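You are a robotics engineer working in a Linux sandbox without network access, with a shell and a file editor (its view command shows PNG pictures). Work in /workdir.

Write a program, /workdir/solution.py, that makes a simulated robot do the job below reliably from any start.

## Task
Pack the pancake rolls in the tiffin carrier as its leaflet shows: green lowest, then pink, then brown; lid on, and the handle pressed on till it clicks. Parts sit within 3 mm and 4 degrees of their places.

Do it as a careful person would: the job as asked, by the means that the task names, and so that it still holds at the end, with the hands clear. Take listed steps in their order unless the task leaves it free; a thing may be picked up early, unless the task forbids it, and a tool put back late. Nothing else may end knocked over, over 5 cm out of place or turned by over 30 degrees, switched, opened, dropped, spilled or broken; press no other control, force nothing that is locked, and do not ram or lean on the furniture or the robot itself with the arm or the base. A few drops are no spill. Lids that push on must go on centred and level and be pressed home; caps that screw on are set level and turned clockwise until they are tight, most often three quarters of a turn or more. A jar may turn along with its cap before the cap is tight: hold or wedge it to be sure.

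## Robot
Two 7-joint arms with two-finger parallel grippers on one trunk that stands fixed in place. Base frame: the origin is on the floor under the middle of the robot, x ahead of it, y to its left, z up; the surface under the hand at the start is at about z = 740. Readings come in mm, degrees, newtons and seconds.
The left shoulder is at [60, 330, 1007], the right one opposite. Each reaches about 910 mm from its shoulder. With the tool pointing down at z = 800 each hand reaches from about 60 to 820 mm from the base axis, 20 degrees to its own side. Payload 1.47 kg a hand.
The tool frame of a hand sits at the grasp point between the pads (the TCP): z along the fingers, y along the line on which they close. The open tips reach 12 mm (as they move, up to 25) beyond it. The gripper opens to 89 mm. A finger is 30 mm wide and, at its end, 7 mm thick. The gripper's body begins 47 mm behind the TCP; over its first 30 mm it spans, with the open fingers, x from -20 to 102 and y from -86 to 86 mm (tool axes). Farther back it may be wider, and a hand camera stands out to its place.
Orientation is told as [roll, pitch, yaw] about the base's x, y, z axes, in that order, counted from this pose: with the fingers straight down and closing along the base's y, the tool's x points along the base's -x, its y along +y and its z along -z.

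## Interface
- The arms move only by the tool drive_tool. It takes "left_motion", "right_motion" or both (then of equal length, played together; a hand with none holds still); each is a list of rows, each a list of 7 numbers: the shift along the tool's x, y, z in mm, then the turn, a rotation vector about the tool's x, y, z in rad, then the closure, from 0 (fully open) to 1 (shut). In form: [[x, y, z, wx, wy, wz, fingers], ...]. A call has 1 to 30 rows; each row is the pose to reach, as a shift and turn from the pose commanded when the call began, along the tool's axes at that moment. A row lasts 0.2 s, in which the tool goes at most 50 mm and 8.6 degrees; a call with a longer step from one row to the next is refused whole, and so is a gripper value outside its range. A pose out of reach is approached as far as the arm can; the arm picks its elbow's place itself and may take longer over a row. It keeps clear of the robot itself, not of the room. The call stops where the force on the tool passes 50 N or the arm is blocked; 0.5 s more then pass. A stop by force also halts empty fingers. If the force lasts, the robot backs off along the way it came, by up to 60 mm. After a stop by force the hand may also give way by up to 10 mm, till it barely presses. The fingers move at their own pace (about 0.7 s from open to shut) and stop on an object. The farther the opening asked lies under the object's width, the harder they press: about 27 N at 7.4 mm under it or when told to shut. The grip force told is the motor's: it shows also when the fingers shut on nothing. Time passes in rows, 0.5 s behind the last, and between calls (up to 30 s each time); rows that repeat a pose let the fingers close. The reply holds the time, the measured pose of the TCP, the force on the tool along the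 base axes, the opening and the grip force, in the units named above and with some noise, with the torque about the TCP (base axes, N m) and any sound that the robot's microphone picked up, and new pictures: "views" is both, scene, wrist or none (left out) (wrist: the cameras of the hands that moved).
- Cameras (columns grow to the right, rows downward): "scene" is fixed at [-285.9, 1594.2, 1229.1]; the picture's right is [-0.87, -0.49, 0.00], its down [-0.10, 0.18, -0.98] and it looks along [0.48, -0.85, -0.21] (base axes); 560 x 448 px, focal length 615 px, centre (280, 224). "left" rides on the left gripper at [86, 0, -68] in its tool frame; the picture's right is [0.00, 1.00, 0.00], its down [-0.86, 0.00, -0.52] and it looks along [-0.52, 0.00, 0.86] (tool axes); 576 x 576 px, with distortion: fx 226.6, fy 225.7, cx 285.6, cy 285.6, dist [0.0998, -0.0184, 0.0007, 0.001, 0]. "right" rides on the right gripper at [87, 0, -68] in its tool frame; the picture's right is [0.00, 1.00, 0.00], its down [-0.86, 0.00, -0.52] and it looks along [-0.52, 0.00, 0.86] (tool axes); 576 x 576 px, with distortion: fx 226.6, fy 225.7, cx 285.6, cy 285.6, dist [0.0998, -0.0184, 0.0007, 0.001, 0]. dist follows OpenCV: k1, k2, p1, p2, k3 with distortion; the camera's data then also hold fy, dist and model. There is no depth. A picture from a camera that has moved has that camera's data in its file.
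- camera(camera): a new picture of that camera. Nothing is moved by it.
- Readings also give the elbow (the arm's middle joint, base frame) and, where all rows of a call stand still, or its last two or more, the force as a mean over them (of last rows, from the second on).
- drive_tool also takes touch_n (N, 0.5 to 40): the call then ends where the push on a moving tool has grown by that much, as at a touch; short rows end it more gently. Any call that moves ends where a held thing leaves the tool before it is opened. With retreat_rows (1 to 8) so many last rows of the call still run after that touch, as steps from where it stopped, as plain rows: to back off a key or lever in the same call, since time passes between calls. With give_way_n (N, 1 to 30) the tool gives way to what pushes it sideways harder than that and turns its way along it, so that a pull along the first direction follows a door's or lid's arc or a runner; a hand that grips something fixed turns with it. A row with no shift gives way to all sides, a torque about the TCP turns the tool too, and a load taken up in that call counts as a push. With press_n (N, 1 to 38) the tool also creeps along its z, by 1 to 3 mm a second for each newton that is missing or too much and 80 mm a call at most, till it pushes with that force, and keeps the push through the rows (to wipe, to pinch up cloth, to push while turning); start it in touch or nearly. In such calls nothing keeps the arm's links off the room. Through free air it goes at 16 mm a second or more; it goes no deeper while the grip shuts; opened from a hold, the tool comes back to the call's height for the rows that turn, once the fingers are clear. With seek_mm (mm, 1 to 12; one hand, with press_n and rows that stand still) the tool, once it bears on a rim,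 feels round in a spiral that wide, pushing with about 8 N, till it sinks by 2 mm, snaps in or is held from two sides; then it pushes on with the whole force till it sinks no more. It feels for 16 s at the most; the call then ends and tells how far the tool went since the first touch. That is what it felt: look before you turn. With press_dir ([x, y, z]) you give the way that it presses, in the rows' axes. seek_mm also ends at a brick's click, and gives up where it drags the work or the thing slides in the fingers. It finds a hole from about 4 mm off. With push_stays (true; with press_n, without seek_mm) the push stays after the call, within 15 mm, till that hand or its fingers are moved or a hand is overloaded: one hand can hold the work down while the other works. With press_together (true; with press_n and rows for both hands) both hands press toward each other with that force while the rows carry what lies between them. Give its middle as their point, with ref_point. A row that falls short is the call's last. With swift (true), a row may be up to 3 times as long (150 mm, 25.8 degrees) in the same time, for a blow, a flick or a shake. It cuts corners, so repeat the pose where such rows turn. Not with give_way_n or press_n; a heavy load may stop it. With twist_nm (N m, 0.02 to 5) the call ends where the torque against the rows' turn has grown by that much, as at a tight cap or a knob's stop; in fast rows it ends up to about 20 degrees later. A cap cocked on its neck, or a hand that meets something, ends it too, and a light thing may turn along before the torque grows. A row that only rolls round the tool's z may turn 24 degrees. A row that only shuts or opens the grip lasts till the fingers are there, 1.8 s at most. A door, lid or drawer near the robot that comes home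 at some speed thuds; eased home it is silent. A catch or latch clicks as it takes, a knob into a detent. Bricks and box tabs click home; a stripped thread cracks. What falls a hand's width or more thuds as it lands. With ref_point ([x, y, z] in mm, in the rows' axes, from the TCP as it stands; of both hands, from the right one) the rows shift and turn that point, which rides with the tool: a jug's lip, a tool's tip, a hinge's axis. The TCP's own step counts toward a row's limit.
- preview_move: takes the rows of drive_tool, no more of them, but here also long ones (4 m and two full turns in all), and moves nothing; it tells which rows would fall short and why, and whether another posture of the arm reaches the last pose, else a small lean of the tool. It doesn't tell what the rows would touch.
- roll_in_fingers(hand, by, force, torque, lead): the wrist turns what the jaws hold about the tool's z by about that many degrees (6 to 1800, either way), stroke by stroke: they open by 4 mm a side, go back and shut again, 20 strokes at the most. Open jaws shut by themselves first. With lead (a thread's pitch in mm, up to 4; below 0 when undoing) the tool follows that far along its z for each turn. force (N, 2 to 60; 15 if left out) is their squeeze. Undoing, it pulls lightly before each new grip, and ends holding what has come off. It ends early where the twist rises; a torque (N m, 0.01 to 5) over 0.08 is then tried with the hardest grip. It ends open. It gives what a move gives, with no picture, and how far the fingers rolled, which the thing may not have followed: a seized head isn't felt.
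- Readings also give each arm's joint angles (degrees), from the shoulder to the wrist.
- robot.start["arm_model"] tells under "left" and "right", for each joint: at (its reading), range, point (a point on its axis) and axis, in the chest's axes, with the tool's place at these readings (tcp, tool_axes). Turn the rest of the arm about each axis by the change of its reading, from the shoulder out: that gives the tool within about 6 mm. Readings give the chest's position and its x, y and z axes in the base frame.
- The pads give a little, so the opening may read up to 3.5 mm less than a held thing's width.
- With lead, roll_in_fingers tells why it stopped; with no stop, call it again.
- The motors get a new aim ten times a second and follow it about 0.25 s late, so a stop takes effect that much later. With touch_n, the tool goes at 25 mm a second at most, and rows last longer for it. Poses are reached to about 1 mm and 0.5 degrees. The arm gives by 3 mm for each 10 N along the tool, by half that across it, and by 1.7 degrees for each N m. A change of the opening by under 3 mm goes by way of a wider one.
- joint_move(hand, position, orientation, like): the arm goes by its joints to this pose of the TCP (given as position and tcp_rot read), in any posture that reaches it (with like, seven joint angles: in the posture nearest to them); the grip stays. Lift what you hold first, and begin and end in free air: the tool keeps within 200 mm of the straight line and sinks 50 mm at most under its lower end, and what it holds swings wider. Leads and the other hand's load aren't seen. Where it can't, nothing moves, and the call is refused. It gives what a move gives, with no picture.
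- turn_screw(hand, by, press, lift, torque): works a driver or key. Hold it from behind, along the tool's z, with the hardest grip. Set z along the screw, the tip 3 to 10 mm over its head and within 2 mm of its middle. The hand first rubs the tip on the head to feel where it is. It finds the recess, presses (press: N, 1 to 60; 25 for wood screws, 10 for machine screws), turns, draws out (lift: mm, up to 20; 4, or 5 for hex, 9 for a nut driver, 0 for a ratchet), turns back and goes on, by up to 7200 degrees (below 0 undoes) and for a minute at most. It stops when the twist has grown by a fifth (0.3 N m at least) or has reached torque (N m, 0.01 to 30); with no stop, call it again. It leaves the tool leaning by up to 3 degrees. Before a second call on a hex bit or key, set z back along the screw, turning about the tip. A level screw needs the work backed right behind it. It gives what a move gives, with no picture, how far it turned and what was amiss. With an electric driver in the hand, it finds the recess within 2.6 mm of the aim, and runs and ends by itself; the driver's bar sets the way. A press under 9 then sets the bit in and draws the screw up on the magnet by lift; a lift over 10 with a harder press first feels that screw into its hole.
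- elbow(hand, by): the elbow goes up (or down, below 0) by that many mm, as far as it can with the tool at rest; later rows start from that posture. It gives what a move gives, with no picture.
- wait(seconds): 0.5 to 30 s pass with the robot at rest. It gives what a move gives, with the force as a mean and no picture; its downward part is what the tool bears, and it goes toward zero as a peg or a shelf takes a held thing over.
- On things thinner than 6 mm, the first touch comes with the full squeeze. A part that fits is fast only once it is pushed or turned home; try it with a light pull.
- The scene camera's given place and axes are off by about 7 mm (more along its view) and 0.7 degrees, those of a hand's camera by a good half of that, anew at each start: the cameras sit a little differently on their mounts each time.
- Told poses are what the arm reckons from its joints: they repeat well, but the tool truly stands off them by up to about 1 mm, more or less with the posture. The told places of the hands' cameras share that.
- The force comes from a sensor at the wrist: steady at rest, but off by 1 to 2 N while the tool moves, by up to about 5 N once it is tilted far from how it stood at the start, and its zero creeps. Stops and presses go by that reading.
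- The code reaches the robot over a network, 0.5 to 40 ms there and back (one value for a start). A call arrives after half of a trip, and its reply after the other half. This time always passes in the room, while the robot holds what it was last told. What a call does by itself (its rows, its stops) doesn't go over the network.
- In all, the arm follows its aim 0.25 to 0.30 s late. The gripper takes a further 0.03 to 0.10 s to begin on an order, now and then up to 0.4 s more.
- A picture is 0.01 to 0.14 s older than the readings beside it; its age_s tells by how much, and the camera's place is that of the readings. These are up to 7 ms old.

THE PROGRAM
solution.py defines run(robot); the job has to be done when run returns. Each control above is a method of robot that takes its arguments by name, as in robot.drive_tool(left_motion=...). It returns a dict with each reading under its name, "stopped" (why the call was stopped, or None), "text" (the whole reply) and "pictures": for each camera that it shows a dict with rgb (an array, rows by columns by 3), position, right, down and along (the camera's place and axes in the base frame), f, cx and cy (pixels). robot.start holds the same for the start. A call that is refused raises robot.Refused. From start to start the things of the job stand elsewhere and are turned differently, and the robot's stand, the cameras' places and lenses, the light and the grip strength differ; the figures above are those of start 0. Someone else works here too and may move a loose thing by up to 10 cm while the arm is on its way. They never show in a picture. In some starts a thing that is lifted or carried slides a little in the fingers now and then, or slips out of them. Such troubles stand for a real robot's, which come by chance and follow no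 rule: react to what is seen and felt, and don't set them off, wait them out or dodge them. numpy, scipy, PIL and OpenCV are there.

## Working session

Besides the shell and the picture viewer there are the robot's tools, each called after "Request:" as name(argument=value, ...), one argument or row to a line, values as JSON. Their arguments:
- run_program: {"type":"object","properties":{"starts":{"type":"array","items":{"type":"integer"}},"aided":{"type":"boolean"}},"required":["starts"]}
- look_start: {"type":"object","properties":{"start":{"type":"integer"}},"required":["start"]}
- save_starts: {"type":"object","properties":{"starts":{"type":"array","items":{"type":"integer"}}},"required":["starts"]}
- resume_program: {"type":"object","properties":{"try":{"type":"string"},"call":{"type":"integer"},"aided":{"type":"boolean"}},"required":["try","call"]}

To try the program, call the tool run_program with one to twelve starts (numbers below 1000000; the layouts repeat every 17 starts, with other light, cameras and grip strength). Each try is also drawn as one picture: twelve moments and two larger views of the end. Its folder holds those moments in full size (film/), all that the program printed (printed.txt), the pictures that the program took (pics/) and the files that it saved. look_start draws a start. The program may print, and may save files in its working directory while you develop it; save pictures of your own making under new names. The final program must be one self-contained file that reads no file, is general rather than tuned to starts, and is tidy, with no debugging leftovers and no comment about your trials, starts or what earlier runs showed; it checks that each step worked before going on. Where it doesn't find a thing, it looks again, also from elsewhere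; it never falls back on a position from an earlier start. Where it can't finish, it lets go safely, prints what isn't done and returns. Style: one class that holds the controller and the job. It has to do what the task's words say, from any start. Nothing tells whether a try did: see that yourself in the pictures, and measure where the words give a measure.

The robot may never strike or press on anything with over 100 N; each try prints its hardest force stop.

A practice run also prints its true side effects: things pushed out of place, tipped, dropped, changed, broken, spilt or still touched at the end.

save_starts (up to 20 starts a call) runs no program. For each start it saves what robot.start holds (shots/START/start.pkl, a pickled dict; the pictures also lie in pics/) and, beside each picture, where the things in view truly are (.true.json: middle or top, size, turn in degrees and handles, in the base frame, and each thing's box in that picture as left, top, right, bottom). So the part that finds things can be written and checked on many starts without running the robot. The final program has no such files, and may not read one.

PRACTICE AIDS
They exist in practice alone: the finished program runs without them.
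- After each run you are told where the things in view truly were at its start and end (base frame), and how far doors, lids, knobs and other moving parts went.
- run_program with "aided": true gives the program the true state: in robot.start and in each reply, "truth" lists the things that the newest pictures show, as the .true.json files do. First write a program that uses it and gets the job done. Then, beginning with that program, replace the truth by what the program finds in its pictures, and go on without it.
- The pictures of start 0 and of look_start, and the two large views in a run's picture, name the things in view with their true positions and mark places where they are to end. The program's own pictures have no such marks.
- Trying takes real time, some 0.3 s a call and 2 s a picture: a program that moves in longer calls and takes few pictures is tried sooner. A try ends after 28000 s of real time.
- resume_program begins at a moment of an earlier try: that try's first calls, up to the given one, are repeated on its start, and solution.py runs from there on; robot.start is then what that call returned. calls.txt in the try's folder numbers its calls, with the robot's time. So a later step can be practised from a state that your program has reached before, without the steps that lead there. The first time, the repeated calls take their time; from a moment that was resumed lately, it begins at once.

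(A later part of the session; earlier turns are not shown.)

```bash
cd /workdir; cat /tmp/plansim.txt | tail -80; wc -l src/*.py; ls
```

```text
start 6 [448.  41.] -3
The carrier is packed.
   ti/l [46,0,12] 0.0 | gr/r [-59,15,25] 1.5 | gr/r [33,-15,25] 1.4 | gr/r [-3,0,10] 0.1 | ti/l [46,0,12] 0.0 | pi/r [-75,15,25] 1.4 | pi/l [60,15,25] 1.4 | pi/r [-62,0,10] 0.1 | ti/l [46,0,12] 0.0 | br/r [-9,15,19] 1.3 | br/r [69,-15,19] 1.3 | br/l [73,0,10] 0.1 | li/l [-49,0,15] 0.0 | ha/r [-137,0,15] 0.6
   pics 78 calls 249 t 37
    [-168  -62   13   59  -13   23 -119   15 -461    0] [  16  -13  135  154   96   95  142   51 -202    1] elbows 66
start 13 [416. -36.] -95
The carrier is packed.
   ti/l [45,0,12] 0.0 | gr/r [-94,15,25] 1.4 | gr/r [-98,-15,25] 2.4 | gr/r [-73,0,10] 0.1 | ti/l [45,0,12] 0.0 | pi/r [72,15,25] 1.5 | pi/r [0,-18,19] 2.3 | pi/r [-1,0,10] 0.1 | ti/l [45,0,12] 0.0 | br/r [65,15,10] 1.4 | br/r [-92,-15,19] 1.3 | br/r [3,0,10] 0.1 | li/l [90,0,15] 0.0 | ha/r [16,0,15] 0.0
   pics 78 calls 249 t 34
    [-152  -61   15   59  -12   -8 -128   11 -455    0] [  24  -13  148  152   92   89   97   51 -241    0] elbows 79
start 0 [485.  60.] -86
The carrier is packed.
   ti/l [45,0,12] 0.0 | gr/r [-90,15,25] 1.7 | gr/l [-106,-15,25] 1.6 | gr/l [-32,0,10] 0.1 | ti/l [45,0,12] 0.0 | pi/r [103,15,25] 2.3 | pi/r [19,-15,25] 1.8 | pi/r [-21,0,0] 0.5 | ti/l [45,0,12] 0.0 | br/l [-96,15,19] 1.3 | br/r [-20,-15,19] 1.5 | br/r [39,0,10] 0.2 | li/l [90,0,15] 0.0 | ha/r [90,0,15] 0.1
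   pics 78 calls 252 t 38
    [-160  -65   15   42  -13   20 -151   12 -427    0] [ -10  -12  145  150   99  106  117   51 -193    2] elbows 74
start 1 [652. 112.] -96
The carrier is packed.
   gr/l [63,15,12] -1.0 | ti/l [45,0,12] 0.0 | gr/l [129,-15,25] 2.0 | gr/r [-27,15,25] 1.7 | gr/l [-23,0,10] 0.1 | ti/l [45,0,12] 0.0 | pi/r [9,15,25] 1.9 | pi/r [72,-15,25] 1.4 | pi/r [68,0,19] 0.5 | ti/l [45,0,12] 0.0 | br/r [49,-15,19] 1.4 | br/r [-180,15,25] 2.9 | br/l [-43,0,10] 0.1 | li/l [10,0,15] 0.0 | ha/r [101,10,25] 0.5
   pics 81 calls 247 t 46
    [-171  -66   18   45  -14   18 -125   15 -422    0] [ -15  -13  148  153   85  102  146   51 -184    1] elbows 52
start 2 [587.  65.] 87
The carrier is packed.
   ti/l [45,0,12] 0.0 | gr/r [45,-15,25] 2.0 | gr/r [-86,15,25] 1.7 | gr/r [90,7,10] 1.9 | ti/l [45,0,12] 0.0 | pi/r [-84,15,25] 1.6 | pi/l [15,-15,25] 1.8 | pi/r [-54,0,10] 0.1 | ti/l [45,0,12] 0.0 | br/r [3,-15,0] 2.3 | br/l [18,15,10] 1.5 | br/r [52,0,10] 0.1 | li/l [90,0,15] 0.0 | ha/r [90,0,15] 0.1
   pics 78 calls 250 t 42
    [-161  -71   16   42  -16   20 -147    5 -439    0] [ -13   -5  141  157   77  106  113   51 -184    3] elbows 71
start 3 [614.  63.] -8
The carrier is packed.
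   ti/l [45,0,12] 0.0 | gr/r [-145,15,25] 1.6 | gr/r [128,-15,25] 2.0 | gr/l [57,0,10] 0.1 | ti/l [45,0,12] 0.0 | pi/r [-20,15,25] 1.6 | pi/r [59,-15,25] 1.4 | pi/l [24,0,10] 0.1 | ti/l [45,0,12] 0.0 | br/r [-87,15,19] 1.3 | br/r [81,-15,19] 1.3 | br/r [-1,0,10] 0.1 | li/l [90,0,15] 0.0 | ha/r [77,0,15] 0.1
   pics 78 calls 239 t 40
    [-160  -60   18   49  -16   22 -147   15 -399    0] [ -21  -15  142  142   83   98  115   51 -224    0] elbows 55
start 4 [655. 120.] -90
The carrier is packed.
   br/l [-100,-15,12] -1.0 | ti/l [45,0,12] 0.0 | gr/r [63,-15,25] 1.4 | gr/l [-40,15,25] 1.5 | gr/l [-89,0,10] 0.1 | ti/l [45,0,12] 0.0 | pi/r [-42,15,25] 1.7 | pi/r [0,-15,25] 1.4 | pi/r [4,0,19] 0.6 | ti/l [45,0,12] 0.0 | br/r [-13,-18,10] 2.2 | br/l [86,18,0] 2.2 | br/l [0,0,10] 0.1 | li/l [10,0,15] 0.0 | ha/r [90,10,25] 0.7
   pics 81 calls 249 t 44
    [-169  -63   18   42   -3   27 -115   15 -404    0] [ -31  -14  146  151   98   89  118   51 -188    1] elbows 59
start 5 [638. 110.] -87
The carrier is packed.
   ti/l [45,0,12] 0.0 | gr/r [-5,-15,25] 3.1 | gr/r [-38,15,25] 1.7 | gr/l [-3,0,10] 0.1 | ti/l [45,0,12] 0.0 | pi/r [-94,15,25] 1.6 | pi/r [2,-15,25] 1.4 | pi/l [-94,0,10] 0.1 | ti/l [45,0,12] 0.0 | br/r [-3,-15,25] 1.9 | br/l [81,15,0] 1.6 | br/r [3,0,19] 0.4 | li/l [10,0,15] 0.0 | ha/r [35,10,25] 0.4
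   pics 78 calls 231 t 44
  215 src/10_head.py
  162 src/20_parts.py
  238 src/30_core.py
   76 src/40_look.py
  205 src/50_find.py
  178 src/60_watch.py
  302 src/70_handle.py
  145 src/80_job.py
 1521 total
ba.py
base.py
calib.py
clr.py
collect.py
crop.py
dev.py
dev_build.py
ed.py
exp.py
extra.py
fin.py
geo.py
gf.py
gm.py
gs.py
gs2.py
gs3.py
gt.py
he0_left.npy
he0_right.npy
kin.py
kin2.py
lab.py
lf.sh
lg.sh
log.txt
lq.sh
lying.py
meas.py
mont.py
pics
plansim.py
rep.py
resume.py
runs
shots
show.py
solution.py
src
st.py
start0
survey.py
t1.py
t10.py
t11.py
t12.py
t2.py
t3.py
t4.py
t5.py
t6.py
t7.py
t8.py
t9.py
x1.py
x2.py
x3.py
```

```bash
cd /workdir; cat src/10_head.py src/20_parts.py src/30_core.py
```

```text
"""Packs pancake rolls into a tiffin carrier with two arms and their hand cameras.

The leaflet's order is kept: tin, three green rolls, tin, three pink, tin, three brown, lid, handle.
Lengths are in mm, angles in degrees, and poses are 4 x 4 matrices in the base frame.
"""
import itertools
from contextlib import suppress
from functools import lru_cache, partial
from types import SimpleNamespace

import cv2
import numpy as np
from numpy.linalg import inv, norm
from scipy.optimize import least_squares
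from scipy.spatial.transform import Rotation

# The robot.
SIDE = {"left": 1, "right": -1}
SHOULDER = {hand: np.array([60.0, 330.0 * side, 1007.0]) for hand, side in SIDE.items()}
PARKED = {hand: np.array([340.0, 360.0 * side, 1047.0]) for hand, side in SIDE.items()}
OTHER = {"left": "right", "right": "left"}
FINGERS_DOWN = np.diag([-1.0, 1.0, -1.0])
FULL_OPENING = 89.0
CAMERA_IN_TOOL = np.array([86.0, 0.0, -68.0])
UPPER_ARM, FOREARM, WRIST_OFFSET, HAND_LENGTH = 298.0, 351.0, 76.0, 247.0
ELBOW_SWING = 33.0
HOVER = 60.0
UP = np.array([0.0, 0.0, 1.0])

# The room, counted from the table's far right corner.
TABLE_Z = 740.0
WALL_GAP = 8.0
SHELF_DEPTH, SHELF_HEIGHT = 180.0, 485.0

# The parts. A part's x axis is its long one. Its origin is under its middle, but a roll's is in its middle.
TRAY_FLOOR = 4.0
BASE_HEIGHT = 5.0
POST_RADIUS = 80.8
POST_HEIGHT = 180.0
TIN_HEIGHT = 45.0
TIN_FLOOR = 4.0
LUG_HEIGHT = 41.0
BEDS, BED_PITCH = (-1, 1, 0), 42.0
ROLL_MIDDLE = 12.0
ASTRIDE_OPENING = 22
LID_PLUG = 7.0
GRIP_HEIGHT = 58.5
SOCKET_DEPTH = 18.0
LEAFLET_LEAN = 24.0
OVER_POSTS = TABLE_Z + POST_HEIGHT + 12
LAYERS = ("green", "pink", "brown")

# How far a believed pose may be off, along and about a part's own axes.
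RESTING = (8, 8, 1, 0.3, 0.3, 8)
LOOSE = (4, 4, 3, 3, 3, 4)
FALLEN = (8, 8, 10, 10, 10, 8)
ROLLED = (8, 8, 10, 0.5, 12, 8)
PINCHED = (4, 0.5, 2, 0.3, 0.3, 0.2)

# How many pixels to either side of an outline its edges are sought, round by round.
SEARCH = (12, 8, 5, 3, 2, 2)
WIDE_SEARCH = (18, 12, 8, 5, 3, 2)

# The places of the table that are searched.
MAP_STEP = 2.5
MAP = np.stack(np.meshgrid(np.arange(180, 1150, MAP_STEP), np.arange(-750, 700, MAP_STEP), 0.0, indexing="ij"), -1)[:, :, 0]


def pose_of(position=(0, 0, 0), rotation=None, yaw=0.0):
    pose = np.eye(4)
    pose[:3, :3] = Rotation.from_euler("z", yaw, degrees=True).as_matrix() if rotation is None else rotation
    pose[:3, 3] = position
    return pose


def nudge(vector):
    """The pose made of a shift and a rotation vector."""
    return pose_of(vector[:3], Rotation.from_rotvec(vector[3:], degrees=True).as_matrix())


def shifted(pose, offset):
    return pose_of(pose[:3, 3] + offset, pose[:3, :3])


def backed_off(tool, distance):
    return shifted(tool, -distance * tool[:3, 2])


def upright(pose):
    return pose_of(pose[:3, 3], yaw=yaw_of(pose))


def among(thing, things):
    return any(thing is other for other in things)


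def apply(pose, points):
    return np.asarray(points, float) @ pose[:3, :3].T + pose[:3, 3]


def unit(vectors):
    return vectors / np.maximum(norm(vectors, axis=-1, keepdims=True), 1e-9)


def wrap(angle, period=360.0):
    return (angle + period / 2) % period - period / 2


def bearing(vector):
    return np.degrees(np.arctan2(vector[1], vector[0]))


def angle_between(first, second):
    return np.degrees(np.arccos(np.clip(unit(first) @ unit(second), -1, 1)))


def yaw_of(pose):
    return bearing(pose[:, 0])


def tilt_of(pose):
    return angle_between(pose[:3, 2], UP)


def gap(first, second):
    """Distance and angle between two poses."""
    turn = Rotation.from_matrix(first[:3, :3].T @ second[:3, :3])
    return norm(first[:3, 3] - second[:3, 3]), np.degrees(turn.magnitude())


def attitude(azimuth, lean=0.0, tilt=0.0):
    """Tool axes with the camera toward the azimuth, the hand leant to the left of it and tilted away from it."""
    return Rotation.from_euler("ZXY", [azimuth + 180, lean, tilt], degrees=True).as_matrix() @ FINGERS_DOWN


def ring(radius, z, count=72):
    angles = np.linspace(0, 2 * np.pi, count, endpoint=False)
    return np.c_[radius * np.cos(angles), radius * np.sin(angles), np.full(count, z)]


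def block(*values):
    """All combinations of the values, one in each row."""
    return np.array(list(itertools.product(*values)), float)


def fingertip(opening):
    """How far the fingertips reach beyond the TCP."""
    return np.sqrt(55.0 ** 2 - (opening / 2 - 9) ** 2) - 29.8


@lru_cache(maxsize=None)
def hand_shape(opening):
    """Points on each convex piece of a hand, in the tool frame. A piece joins two sections (x, x, y, y, z)."""
    y, tip = opening / 2, fingertip(opening)
    finger = [((-13, 13, y, y + 6.5, tip), (-15.5, 15.5, y, y + 7, tip - 3), 5),
              ((-15.5, 15.5, y, y + 7, tip - 3), (-15.5, 15.5, y, y + 7, tip - 40), 7),
              ((-9, 9, y + 7, y + 13.5, tip - 11), (-9, 9, y + 7, y + 13.5, tip - 45), 7),
              ((-15, 15, y + 3, y + 17.5, tip - 42), (-15, 15, 13, 28, -70), 9),
              ((-6, 6, y + 10, y + 18, tip - 49), (-6, 6, y + 20, y + 51, tip - 69), 9),
              ((-6, 6, y + 20, y + 51, tip - 69), (-6, 6, 40, 55, -80), 13)]
    body = [((-24, 28, -52, 52, -52), (-37, 37, -48, 48, -150), 14),
            ((-58, -35, -17, 17, -82), (-58, -35, -17, 17, -120), 14),
            ((72, 104, -14, 14, -66), (72, 108, -14, 14, -100), 14),
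            ((70, 82, -6, 6, -88), (35, 45, -6, 6, -127), 14),
            ((-40, 40, -50, 50, -150), (-48, 48, -48, 48, -295), 18)]

    def surface(first, last, step):
        first, last = np.array(first, float), np.array(last, float)
        extent = np.maximum(first[[1, 3]] - first[[0, 2]], last[[1, 3]] - last[[0, 2]])
        grid = block(*(np.linspace(0, 1, int(size / step) + 2) for size in (*extent, abs(last - first).max())))
        u, v, w = grid[((grid == 0) | (grid == 1)).any(axis=1)].T
        x0, x1, y0, y1, z = (first + np.outer(w, last - first)).T
        return np.c_[x0 + u * (x1 - x0), y0 + v * (y1 - y0), z]

    fingers = [surface(*piece) * [1, side, 1] for piece in finger for side in (1, -1)]
    return SimpleNamespace(fingers=fingers, points=np.vstack(fingers + [surface(*piece) for piece in body]))


def project(view, points):
    """Pixels of base-frame points. Those outside the lens's field land off the picture."""
    local = (np.asarray(points, float) - view.camera[:3, 3]) @ view.camera[:3, :3]
    flat = local[..., :2] / np.maximum(local[..., 2:], 1e-6)
    flat = flat / np.maximum(norm(flat, axis=-1, keepdims=True) / 2.0, 1.0)
    x, y = flat[..., 0], flat[..., 1]
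    k1, k2, p1, p2, k3 = view.distortion
    r2 = x * x + y * y
    radial = 1 + r2 * (k1 + r2 * (k2 + r2 * k3))
    bent = np.stack([x * radial + 2 * p1 * x * y + p2 * (r2 + 2 * x * x),
                     y * radial + 2 * p2 * x * y + p1 * (r2 + 2 * y * y)], axis=-1)
    return bent * view.lens[[0, 1], [0, 1]] + view.lens[:2, 2]


def sight_lines(view, pixels):
    """Directions of pixels in the camera's own axes."""
    pixels = np.asarray(pixels, float).reshape(-1, 1, 2)
    flat = cv2.undistortPointsIter(pixels, view.lens, view.distortion, None, None, (3, 30, 1e-4)).reshape(-1, 2)
    return unit(np.c_[flat, np.ones(len(flat))])


def on_level(view, pixels, z):
    """The points at height z that the pixels show."""
    lines, eye = sight_lines(view, pixels) @ view.camera[:3, :3].T, view.camera[:3, 3]
    return eye + lines * (z - eye[2]) / np.minimum(lines[:, 2:], -0.02)


def sample(image, pixels):
    """Image values at pixels, and zero outside of it."""
    grid = np.asarray(pixels, np.float32).reshape(len(pixels), -1, 2)
    return cv2.remap(image, grid, None, cv2.INTER_LINEAR).reshape(pixels.shape[:-1] + image.shape[2:])


def blur(image, sigma):
    return cv2.GaussianBlur(image, (0, 0), sigma)




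def lathe(*profile):
    return np.vstack([ring(radius, z, 48) for radius, z in profile])


def roll_skin():
    section = ring(1, 0, 32)[:, :2]
    section = np.sign(section) * abs(section) ** 0.86 * [13.0, 12.3]
    profile = ((27.4, 1.0), (33.0, 0.9), (35.7, 0.7), (37.0, 0.4))
    return np.vstack([np.c_[np.full(32, end * x), section * scale] for x, scale in profile for end in (1, -1)])


def both(points, colour="", thickness=0.0):
    """An outline and its twin across the middle of the part."""
    return [(np.multiply(points, [side, side, 1]), colour, thickness) for side in (1, -1)]


def part(patch, solids, outlines, count=1, stance=(0, 0, 0, 0, 0, 0), falls=(), openings=None):
    """The model of a kind of part.

    patch: colour, height and size (or diameter) of what shows best from above.
    solids: spans of |x|, |y| and z (or of radius and z) and the rounding of the blocks that it is made of.
    outlines: points, colour and thickness of the convex pieces whose edges show in pictures.
    stance: its pose at rest, from the floor under the patch.
    falls: other poses in which it may lie after a fall.
    openings: of the fingers, to go round it, to hold it, as they then read, and to let it go.
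    """
    skin = np.vstack([points for points, _, _ in outlines])
    radius = max(norm([xs[1], ys[1] if ys else 0, zs[1]]) for xs, ys, zs, _ in solids)
    corners = np.vstack([block((-xs[1], xs[1]), (-(ys or xs)[1], (ys or xs)[1]), zs) for xs, ys, zs, _ in solids])
    return SimpleNamespace(patch=patch, solids=solids, outlines=outlines, count=count, stance=nudge(np.array(stance)),
                           falls=[nudge(np.array(fall)) for fall in falls], openings=openings, skin=skin, radius=radius, corners=corners)


def tray(length, width, colour):
    x, y = length / 2, width / 2
    return part(patch=(colour, 8, (length, width)),
                solids=[((-x, x), (-y, y), (-20, TRAY_FLOOR), 0), ((x - 8, x), (-y, y), (0, 12), 2),
                        ((-x, x), (y - 8, y), (0, 12), 2)],
                outlines=[(block((-x, x), (-y, y), [11]), colour, 0)])


PROPPED = [(0, 0, 17, *tilt) for tilt in ring(14, 0, 6)]

PARTS = {
    "red tray": tray(360, 350, "red"),
    "white tray": tray(320, 310, "grey"),
    "frame": part(
        patch=("grey", BASE_HEIGHT, (140,)),
        solids=[((-70, 70), None, (0, BASE_HEIGHT), 0), ((79, 82.6), (-8, 8), (0, POST_HEIGHT), 0)],
        outlines=[(ring(70.5, BASE_HEIGHT), "grey", 0), *both(block((70, 82.5), (-8, 8), [4]), "grey"),
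                  *both(np.vstack([block((79.5, 82.4), (-8, 8), (0, 172)), block((80, 82), (-3, 3), [POST_HEIGHT])]))]),
    "leaflet": part(
        patch=("grey", 5, (420, 40)), stance=(0, -15, 0, -LEAFLET_LEAN, 0, 0),
        solids=[((-210, 210), (-6, 6), (0, 297), 0)],
        outlines=[(block(x, [-6], z), "", 0) for x, z in (((-210, 210), [0]), ([-210], (0, 120)), ([210], (0, 120)))]),
    "tin": part(
        count=3, patch=("leaf", TIN_FLOOR + 3, (126,)), falls=PROPPED, openings=(24, 0, 6, 16),
        solids=[((-68, 68), None, (0, TIN_FLOOR), 0), ((68.4, 71.4), None, (0, TIN_HEIGHT), 1),
                ((70, 87.5), (10.5, 13), (40, 42), 0), ((84.5, 87.5), (-13, 13), (40, 42), 0),
                ((16.5, 25.5), (-51, 51), (1, 12), 4.4)],
        outlines=[(ring(70.1, 43.8), "dark", 1.2), (ring(70.1, 43.8), "light", -1.2), (ring(65.2, TIN_FLOOR), "leaf", 0),
                  *both(block((70.5, 87), (-13.2, 13.2), [41])), *both(block((70.8, 84.4), (-10.6, 10.6), [41]))]),
    "lid": part(
        patch=("black", 30, (25,)), falls=PROPPED, openings=(45, 0, 25, 40),
        solids=[((-73.5, 73.5), None, (4, 11), 3), ((-12, 12), None, (0, 36), 2)],
        outlines=[(ring(71.8, 11.5), "light", 0), (ring(72, 9), "dark", 1.3),
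                  (lathe((12, 21.5), (12, 35), (10.5, 36)), "dark", 0)]),
    "handle": part(
        patch=("brown", GRIP_HEIGHT, (90, 20)), openings=(42, 0, 20.5, 38),
        falls=[(0, 0, 13, 93, 0, 0), (0, 0, 13, -93, 0, 0)],
        solids=[((-45, 45), (-10, 10), (48.5, 68.5), 9), ((74.7, 86.3), (-12.3, 12.3), (0, 22), 0),
                ((40, 62), (-3, 3), (54, 61.5), 3), ((65, 73), (-3, 3), (44, 52), 3), ((76, 84), (-3, 3), (20, 42), 3)],
        outlines=[(lathe((8.3, -44.7), (10.3, -42.6), (10.3, 42.6), (8.3, 44.7))[:, ::-1] + GRIP_HEIGHT * UP, "brown", 0),
                  *both([[57.5, 0, GRIP_HEIGHT], [81, 0, 37.4]], thickness=3.1),
                  *both(block((74.8, 86), (-12.2, 12.2), (0, 22)))]),
    **{colour: part(
        count=3, patch=(colour, 14, (75, 28)), stance=(0, 0, ROLL_MIDDLE, 0, 0, 0), openings=(36, 24.4, 24.8, 29.2),
        solids=[((-37.5, 37.5), (-13.5, 13.5), (-12, 12), 11)],
        outlines=[(roll_skin(), colour, 0)]) for colour in LAYERS},
}

# Strokes of the shut fingertips in a roll's frame: the places and attitudes at which they may start, how far they rise
# after feeling the floor, and their way. One pushes a roll along. The other just clears a roll that lies flat, and turns
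# any other till it does.
PUSHING = SimpleNamespace(
    starts=block((-57, -63), [0], [14], (0, 90, 180, 270), (0, 15, -15, 30, -30), (-15, 0, 20, 40)),
    rise=0, way=(50, 0, 0))
FLATTENING = SimpleNamespace(
    starts=block([0], [-36], [0], (90, 270), (0, 25, -25), [0]),
    rise=2 * ROLL_MIDDLE + 1, way=(0, 76, 0))

# Spans of log(red / green), log(blue / green) and log(brightness), counted from the table's own.
COLOURS = {
    "table": ((-0.14, 0.09), (-0.16, 0.09), (-1.6, 1)),
    "grey": ((0.11, 0.33), (0.0, 0.3), (-0.9, 2)),
    "black": ((-0.2, 0.35), (0.05, 0.5), (-5, -0.9)),
    "red": ((0.8, 2), (-0.3, 0.2), (-2.5, 1)),
    "leaf": ((-0.9, -0.03), (-0.9, -0.16), (-2.8, -0.2)),
    "green": ((-0.7, 0.1), (-2, -0.4), (-2, 1)),
    "pink": ((0.42, 1.2), (0.18, 0.6), (-1.6, 1)),
    "brown": ((0.33, 0.9), (-0.5, 0.14), (-2.6, 0.5)),
}


def distance_to(thing, points):
    """Signed distances from base-frame points to a part."""
    x, y, z = np.moveaxis((points - thing.pose[:3, 3]) @ thing.pose[:3, :3], -1, 0)
    nearest = np.inf
    for xs, ys, zs, rounding in PARTS[thing.kind].solids:
        spans = ((abs(x), xs), (abs(y), ys), (z, zs)) if ys else ((np.hypot(x, y), xs), (z, zs))
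        beyond = np.array([np.maximum(low - value, value - high) + rounding for value, (low, high) in spans])
        nearest = np.minimum(nearest, norm(beyond.clip(0), axis=0) + beyond.max(axis=0).clip(None, 0) - rounding)
    return nearest


def silhouette(points, eye, spacing):
    """Points along the outline of a convex piece as an eye sees it, with tangents and outward normals."""
    ahead = unit(points.mean(axis=0) - eye)
    right = unit(np.cross(ahead, [0.6, 0.8, 0.01]))
    flat = (points - eye) @ np.c_[right, np.cross(ahead, right)] / ((points - eye) @ ahead).clip(1)[:, None]
    corners = points[cv2.convexHull(flat.astype(np.float32), returnPoints=False)[:, 0]]
    sides = np.roll(corners, -1, axis=0) - corners
    ends = np.cumsum(norm(sides, axis=1))
    along = np.arange(spacing / 2, ends[-1], spacing)
    index = np.searchsorted(ends, along)
    tangents = unit(sides[index])
    outline = corners[index] + sides[index] - tangents * (ends[index] - along)[:, None]
    return outline, tangents, unit(np.cross(tangents, outline - eye))


@lru_cache(maxsize=None)
def grips(kind, cramped=False):
    """The ways to hold a part: the tool's pose in the part's frame, and how awkward that is."""
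    def grip(point, azimuth, lean, tilt, depth, penalty=0.0):
        axes = attitude(azimuth, lean, tilt)
        return (pose_of(point + axes[:, 2] * (depth - fingertip(PARTS[kind].openings[2])), axes),
                ((tilt - 14) / 28) ** 2 + (lean / 22) ** 2 + penalty)

    def roll_grip(azimuth, lean, tilt, shallow=0, off_middle=0):
        """The fingertips stay just off the floor, and what they cover of the roll's axis is centred."""
        depth = min(3.0, 11.5 - shallow - abs(lean) * 0.36 - abs(tilt) * 0.22)
        covered = np.clip(depth / np.tan(np.radians(abs(tilt) + 0.1)), -8, 15.5)
        ahead = (np.sign(tilt) * (15.5 - covered) / 2 + off_middle) * np.cos(np.radians(azimuth))
        return grip([ahead, 0, 0], azimuth, lean, tilt, depth, (shallow / 5) ** 2 + abs(off_middle) / 10)

    if kind == "tin":
        return [grip([0, 69.5 * side, TIN_HEIGHT - 24], azimuth, 0, tilt, 0)
                for side, azimuth, tilt in block((1, -1), (0, 180), (-12, -5, 3, 12, 20, 28, 35))]
    if kind == "lid":
        return [grip(27 * UP, azimuth, 0, tilt, 7 - tilt / 8)
                for azimuth, tilt in block(range(0, 360, 20), (5, 15, 25, 35, 45))]
    if kind == "handle":
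        leans = [*range(-40, 41, 10), *((-110, -95, -80, 80, 95, 110) if cramped else ())]
        return [grip(GRIP_HEIGHT * UP, azimuth, lean, tilt, 12 if abs(lean) < 45 else 2.5)
                for azimuth, lean, tilt in block((0, 180), leans, range(-15, 36, 10))]
    if cramped:
        ways = block((0, 180), range(-20, 21, 5), range(-24, 49, 12), (0, 3.5, 7), (-12, 0, 12))
        return [roll_grip(*way) for way in ways if abs(way[1]) * 0.36 + way[3] < 11]
    leans, tilts = (-18, -15, -7, 0, 7, 15, 18), (-22, -10, 0, 10, 19, 25, 31, 37)
    return [roll_grip(*way) for way in block((0, 180), leans, tilts)]


class TiffinPacker:
    """The controller of both arms and the packing job.

    One hand works at a time while the other is parked. An attempt that goes wrong raises RuntimeError and is made anew.
    """

    def __init__(self, robot):
        self.robot = robot
        self.state = robot.start
        self.hand = "left"
        self.opening = {hand: FULL_OPENING for hand in SIDE}
        self.mount = {hand: np.eye(4) for hand in SIDE}
        self.table_colour = {}
        self.on_table = np.zeros(MAP.shape[:2], bool)
        self.corner = MAP[-1, 0] + TABLE_Z * UP
        self.things = [SimpleNamespace(kind=kind, pose=None) for kind in PARTS for _ in range(PARTS[kind].count)]
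        self.frame = self.of_kind("frame")[0]
        self.stack = [self.frame]
        self.packed_rolls = []
        self.load = None
        self.in_hand = np.eye(4)
        self.errand = None
        self.unchecked = None
        self.tumbled = None
        self.attempts = {hand: [] for hand in SIDE}
        self.eased = []
        self.sounds = []

    def of_kind(self, kind):
        return [thing for thing in self.things if thing.kind == kind]

    def others(self, *these):
        """The parts whose places are known, but for these."""
        return [thing for thing in self.things if thing.pose is not None and not among(thing, these)]

    # ---------------------------------------------------------------- moving

    @property
    def tool(self):
        """The measured pose of the working hand."""
        turn = Rotation.from_euler("xyz", self.reading("tcp_rot"), degrees=True)
        return pose_of(self.reading("position"), turn.as_matrix() @ FINGERS_DOWN)

    def reading(self, name):
        return self.state[f"{self.hand}_{name}"]

    def drive(self, poses, **options):
        """Plays one row for each pose, and tells why the call stopped, if it did."""
        back, closure = inv(self.tool), 1 - self.opening[self.hand] / FULL_OPENING
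        steps = [back @ pose for pose in poses]
        rows = [np.r_[step[:3, 3], Rotation.from_matrix(step[:3, :3]).as_rotvec(), closure].tolist() for step in steps]
        self.state = self.robot.drive_tool(**{f"{self.hand}_motion": rows}, **options)
        self.sounds += [line for line in self.state["text"].splitlines() if line.startswith("heard")]
        if self.load:
            self.load.pose = self.tool @ self.in_hand
        return self.state["stopped"]

    def coordinates(self, pose):
        """Position and attitude angles, with the azimuth counted so that the wrist never crosses its end stop."""
        azimuth, lean, tilt = Rotation.from_matrix(pose[:3, :3] @ FINGERS_DOWN).as_euler("ZXY", degrees=True)
        ahead = bearing(pose[:3, 3] - SHOULDER[self.hand]) + 15 * SIDE[self.hand]
        return np.r_[pose[:3, 3], ahead + wrap(azimuth - 180 - ahead), lean, tilt]

    def between(self, waypoints, step):
        """Poses along straight legs, a row apart."""
        poses = []
        for start, end in zip(waypoints, waypoints[1:]):
            start, end = self.coordinates(start), self.coordinates(end)
            change = abs(end - start)
            count = int(np.ceil(max(norm(change[:3]) / step, (change[3] + norm(change[4:])) / 7.5)))
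            poses += [pose_of(at[:3], attitude(*at[3:])) for at in np.linspace(start, end, count + 1)[1:]]
        return poses

    def move(self, *waypoints, step=35.0, **options):
        """Goes straight through the waypoints, and tells why it stopped short, if it did."""
        poses = self.between([self.tool, *waypoints], step) + [waypoints[-1]]
        while poses:
            count = self.mind_elbow(poses[:30]) if step > 20 else 30
            stopped = self.drive(poses[:count], **options)
            if stopped and "left the tool" in stopped and not self.load:
                return self.move(*waypoints, step=step, **options)
            if stopped:
                return stopped
            poses = poses[count:]
        return None

    def links(self, joints):
        """A point on each joint's axis, the axes and the tool's pose, for joint angles of the working arm."""
        model, points, axes = self.robot.start["arm_model"][self.hand], [], []
        link = pose_of(self.robot.start["chest position"])
        for angle, point, axis in zip(np.subtract(joints, model["at"]), model["point"], model["axis"]):
            points.append(apply(link, point))
            axes.append(link[:3, :3] @ axis)
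            turn = Rotation.from_rotvec(np.multiply(axis, angle), degrees=True).as_matrix()
            link = link @ pose_of(point - turn @ point, turn)
        return np.array(points), np.array(axes), link @ pose_of(model["tcp"], np.transpose(model["tool_axes"]))

    def swing(self, joints):
        """How far the elbow is swung inward, and how far it has to rise to get nearer to its usual swing."""
        shoulder, _, _, elbow, wrist, _, _ = self.links(joints)[0]
        inward = unit(np.cross(wrist - shoulder, UP))
        upward = unit(np.cross(inward, wrist - shoulder))
        offset = [(elbow - shoulder) @ upward, (elbow - shoulder) @ inward * SIDE[self.hand]]
        wanted = np.radians(ELBOW_SWING) if offset[1] > 0 else 0.0
        return bearing(offset), (norm(offset) * np.cos(wanted) - offset[0]) * upward[2]

    def mind_elbow(self, poses):
        """Keeps the elbow inward, off the side wall. Tells through how many of the poses it will stay there."""
        swing, rise = self.swing(self.reading("joint angles"))
        if abs(swing - ELBOW_SWING) > 10 and abs(rise) > 5:
            self.state = self.robot.elbow(hand=self.hand, by=float(rise))
        joints = np.array(self.reading("joint angles"), float)
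        allowed = max(18.0, abs(self.swing(joints)[0] - ELBOW_SWING) + 4)
        for count, pose in enumerate(poses):
            points, axes, tool = self.links(joints)
            miss = np.r_[(pose - tool)[:3, 3], Rotation.from_matrix(pose[:3, :3] @ tool[:3, :3].T).as_rotvec()]
            jacobian = np.c_[np.cross(axes, tool[:3, 3] - points), axes].T
            joints += np.degrees(np.linalg.pinv(jacobian) @ miss)
            if abs(self.swing(joints)[0] - ELBOW_SWING) > allowed:
                return max(count, 1)
        return len(poses)

    def set_opening(self, opening, rest=1):
        """Moves the fingers alone, and lets them come to rest for so many seconds."""
        self.opening[self.hand] = opening
        for _ in range(3):
            if not self.drive([self.tool] * 5 * rest):
                return

    @staticmethod
    def arm_at(tool, hand):
        """Where the elbow, the wrist and the back of the hand are for a pose of the tool."""
        axis, shoulder, swing = tool[:3, 2], SHOULDER[hand], np.radians(ELBOW_SWING * SIDE[hand])
        back, elbow = tool[:3, 3] - HAND_LENGTH * axis, shoulder + [50, -120 * SIDE[hand], 120]
        for _ in range(2):
            wrist = back - WRIST_OFFSET * unit(back - elbow - axis * ((back - elbow) @ axis))
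            span, out = norm(wrist - shoulder), unit(wrist - shoulder)
            bend = np.arccos(np.clip((UPPER_ARM ** 2 + span ** 2 - FOREARM ** 2) / (2 * UPPER_ARM * span), -1, 1))
            aside = unit(np.cos(swing) * (UP - out * out[2]) + np.sin(swing) * np.array([out[1], -out[0], 0]))
            elbow = shoulder + UPPER_ARM * (np.cos(bend) * out + np.sin(bend) * aside)
        return elbow, wrist, back

    def strain(self, tool, hand):
        """How hard a pose is for an arm while the other is parked: zero when easy, and one at the limit."""
        elbow, wrist, back = self.arm_at(tool, hand)
        span, forearm = norm(wrist - SHOULDER[hand]), wrist - elbow
        twist = angle_between(back - wrist, tool[:3, 0])
        kink = np.degrees(np.arctan2(unit(back - wrist) @ forearm, tool[:3, 2] @ forearm))
        roll = angle_between(np.cross(forearm, tool[:3, 2]), np.cross(forearm, -UP))
        apart = norm((np.array([tool[:3, 3], back]) - PARKED[OTHER[hand]] - [30, 0, 0])[:, :2], axis=1).min()
        return max(0.0, (span - 590) / 50, (330 - span) / 70, (twist - 100) / 50, (40 - kink) / 25, (roll - 80) / 30,
                   (105 - tilt_of(tool)) / 10, (320 - apart) / 100)

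    def room_for(self, points, *ignored):
        """The least distance from points to the table, the walls, the shelf and the parts, up to 40 mm."""
        x, y, z = (points - self.corner).T
        shelf = np.hypot((-SHELF_DEPTH - x).clip(0), (SHELF_HEIGHT - z).clip(0))
        least = min(40.0, z.min(), WALL_GAP - x.max(), WALL_GAP + y.min(), shelf.min() - 10)
        for thing in self.others(*ignored):
            corners = apply(thing.pose, PARTS[thing.kind].corners)
            near = points[points[:, 2] < corners[:, 2].max() + abs(least)]
            near = near[((near > corners.min(axis=0) - abs(least)) & (near < corners.max(axis=0) + abs(least))).all(axis=1)]
            if len(near):
                least = min(least, distance_to(thing, near).min())
        return least

    def hand_points(self, tools, hand, opening, stride=1):
        """Points on the hand and under the forearm, at each of the poses."""
        points = []
        for tool in tools:
            elbow, wrist, _ = self.arm_at(tool, hand)
            forearm = np.linspace(wrist, elbow, 8)[:, None] + 55 * np.vstack([np.eye(3), -np.eye(3)])
            points += [apply(tool, hand_shape(round(opening)).points[::stride]), forearm.reshape(-1, 3)]
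        return np.vstack(points)

    def free_room(self, tools):
        """The room that the working hand and its load have at these poses; negative if one is out of reach."""
        strain = max(self.strain(tool, self.hand) for tool in tools)
        if strain > 1.2:
            return -100 * strain
        opening = max(self.opening[self.hand], self.reading("grip_width"))
        load = [apply(tool @ self.in_hand, PARTS[self.load.kind].skin[::2]) for tool in tools] if self.load else []
        return self.room_for(np.vstack([self.hand_points(tools, self.hand, opening, 3), *load]), self.load)

    def headroom(self, tool):
        """How far the hand and its load are above the posts at a pose."""
        points = [hand_shape(round(self.opening[self.hand])).points]
        points += [apply(self.in_hand, PARTS[self.load.kind].skin)] if self.load else []
        return apply(tool, np.vstack(points))[:, 2].min() - OVER_POSTS

    def arches(self, start, goal):
        """Ways over the posts, the shortest first. In the later ones the hand points straight down while it turns."""
        def raised(pose, extra, pull):
            inward = unit((SHOULDER[self.hand] - pose[:3, 3]) * [1, 1, 0])
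            return shifted(pose, max(extra - self.headroom(pose), 0) * UP + pull * inward)

        def plumb(pose):
            return pose_of(pose[:3, 3], attitude(self.coordinates(pose)[3]))

        for outset, arrival in (([start], [goal]), ([start, plumb(start)], [plumb(goal), goal])):
            for extra, first, second in sorted(block((0, 40), (0, 40, 80), (0, 40, 80)), key=sum):
                yield ([raised(pose, extra, first) for pose in outset]
                       + [raised(pose, extra, second) for pose in arrival])

    def travel(self, goal):
        """Goes to a pose by an arch over the posts, wherever they may stand by now, and feels its way down."""
        start, best, most = self.tool, None, -np.inf
        wanted = min(15.0, self.free_room([start]) - 2, self.free_room([goal]) - 2)
        for arch in self.arches(start, goal):
            room = self.free_room(self.between([start, *arch, goal], 25) + [goal])
            if room > most + 1:
                best, most = arch, room
            if room >= wanted:
                break
        if most < min(wanted, 1.0):
            raise RuntimeError("the hand has no clear way")
        if self.headroom(goal) > -5:
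            stopped = self.move(*best, goal)
        else:
            stopped = self.move(*best) or self.move(goal, step=25, touch_n=3)
        if stopped or gap(self.tool, goal)[0] > 8:
            raise RuntimeError("the hand was stopped on its way")

    def park(self):
        self.travel(pose_of(PARKED[self.hand], attitude(0)))

    def work_with(self, hand):
        if hand != self.hand:
            self.park()
            self.hand = hand

    def unwind(self):
        """Brings the arm by its joints into a posture with the elbow inward and the camera in front."""
        self.state = self.robot.joint_move(hand=self.hand, position=[540, 240 * SIDE[self.hand], TABLE_Z + 340],
                                           orientation=[0, 0, 180], like=[-91, -16, 92, 97, 16, 82, 0])
        self.park()
```

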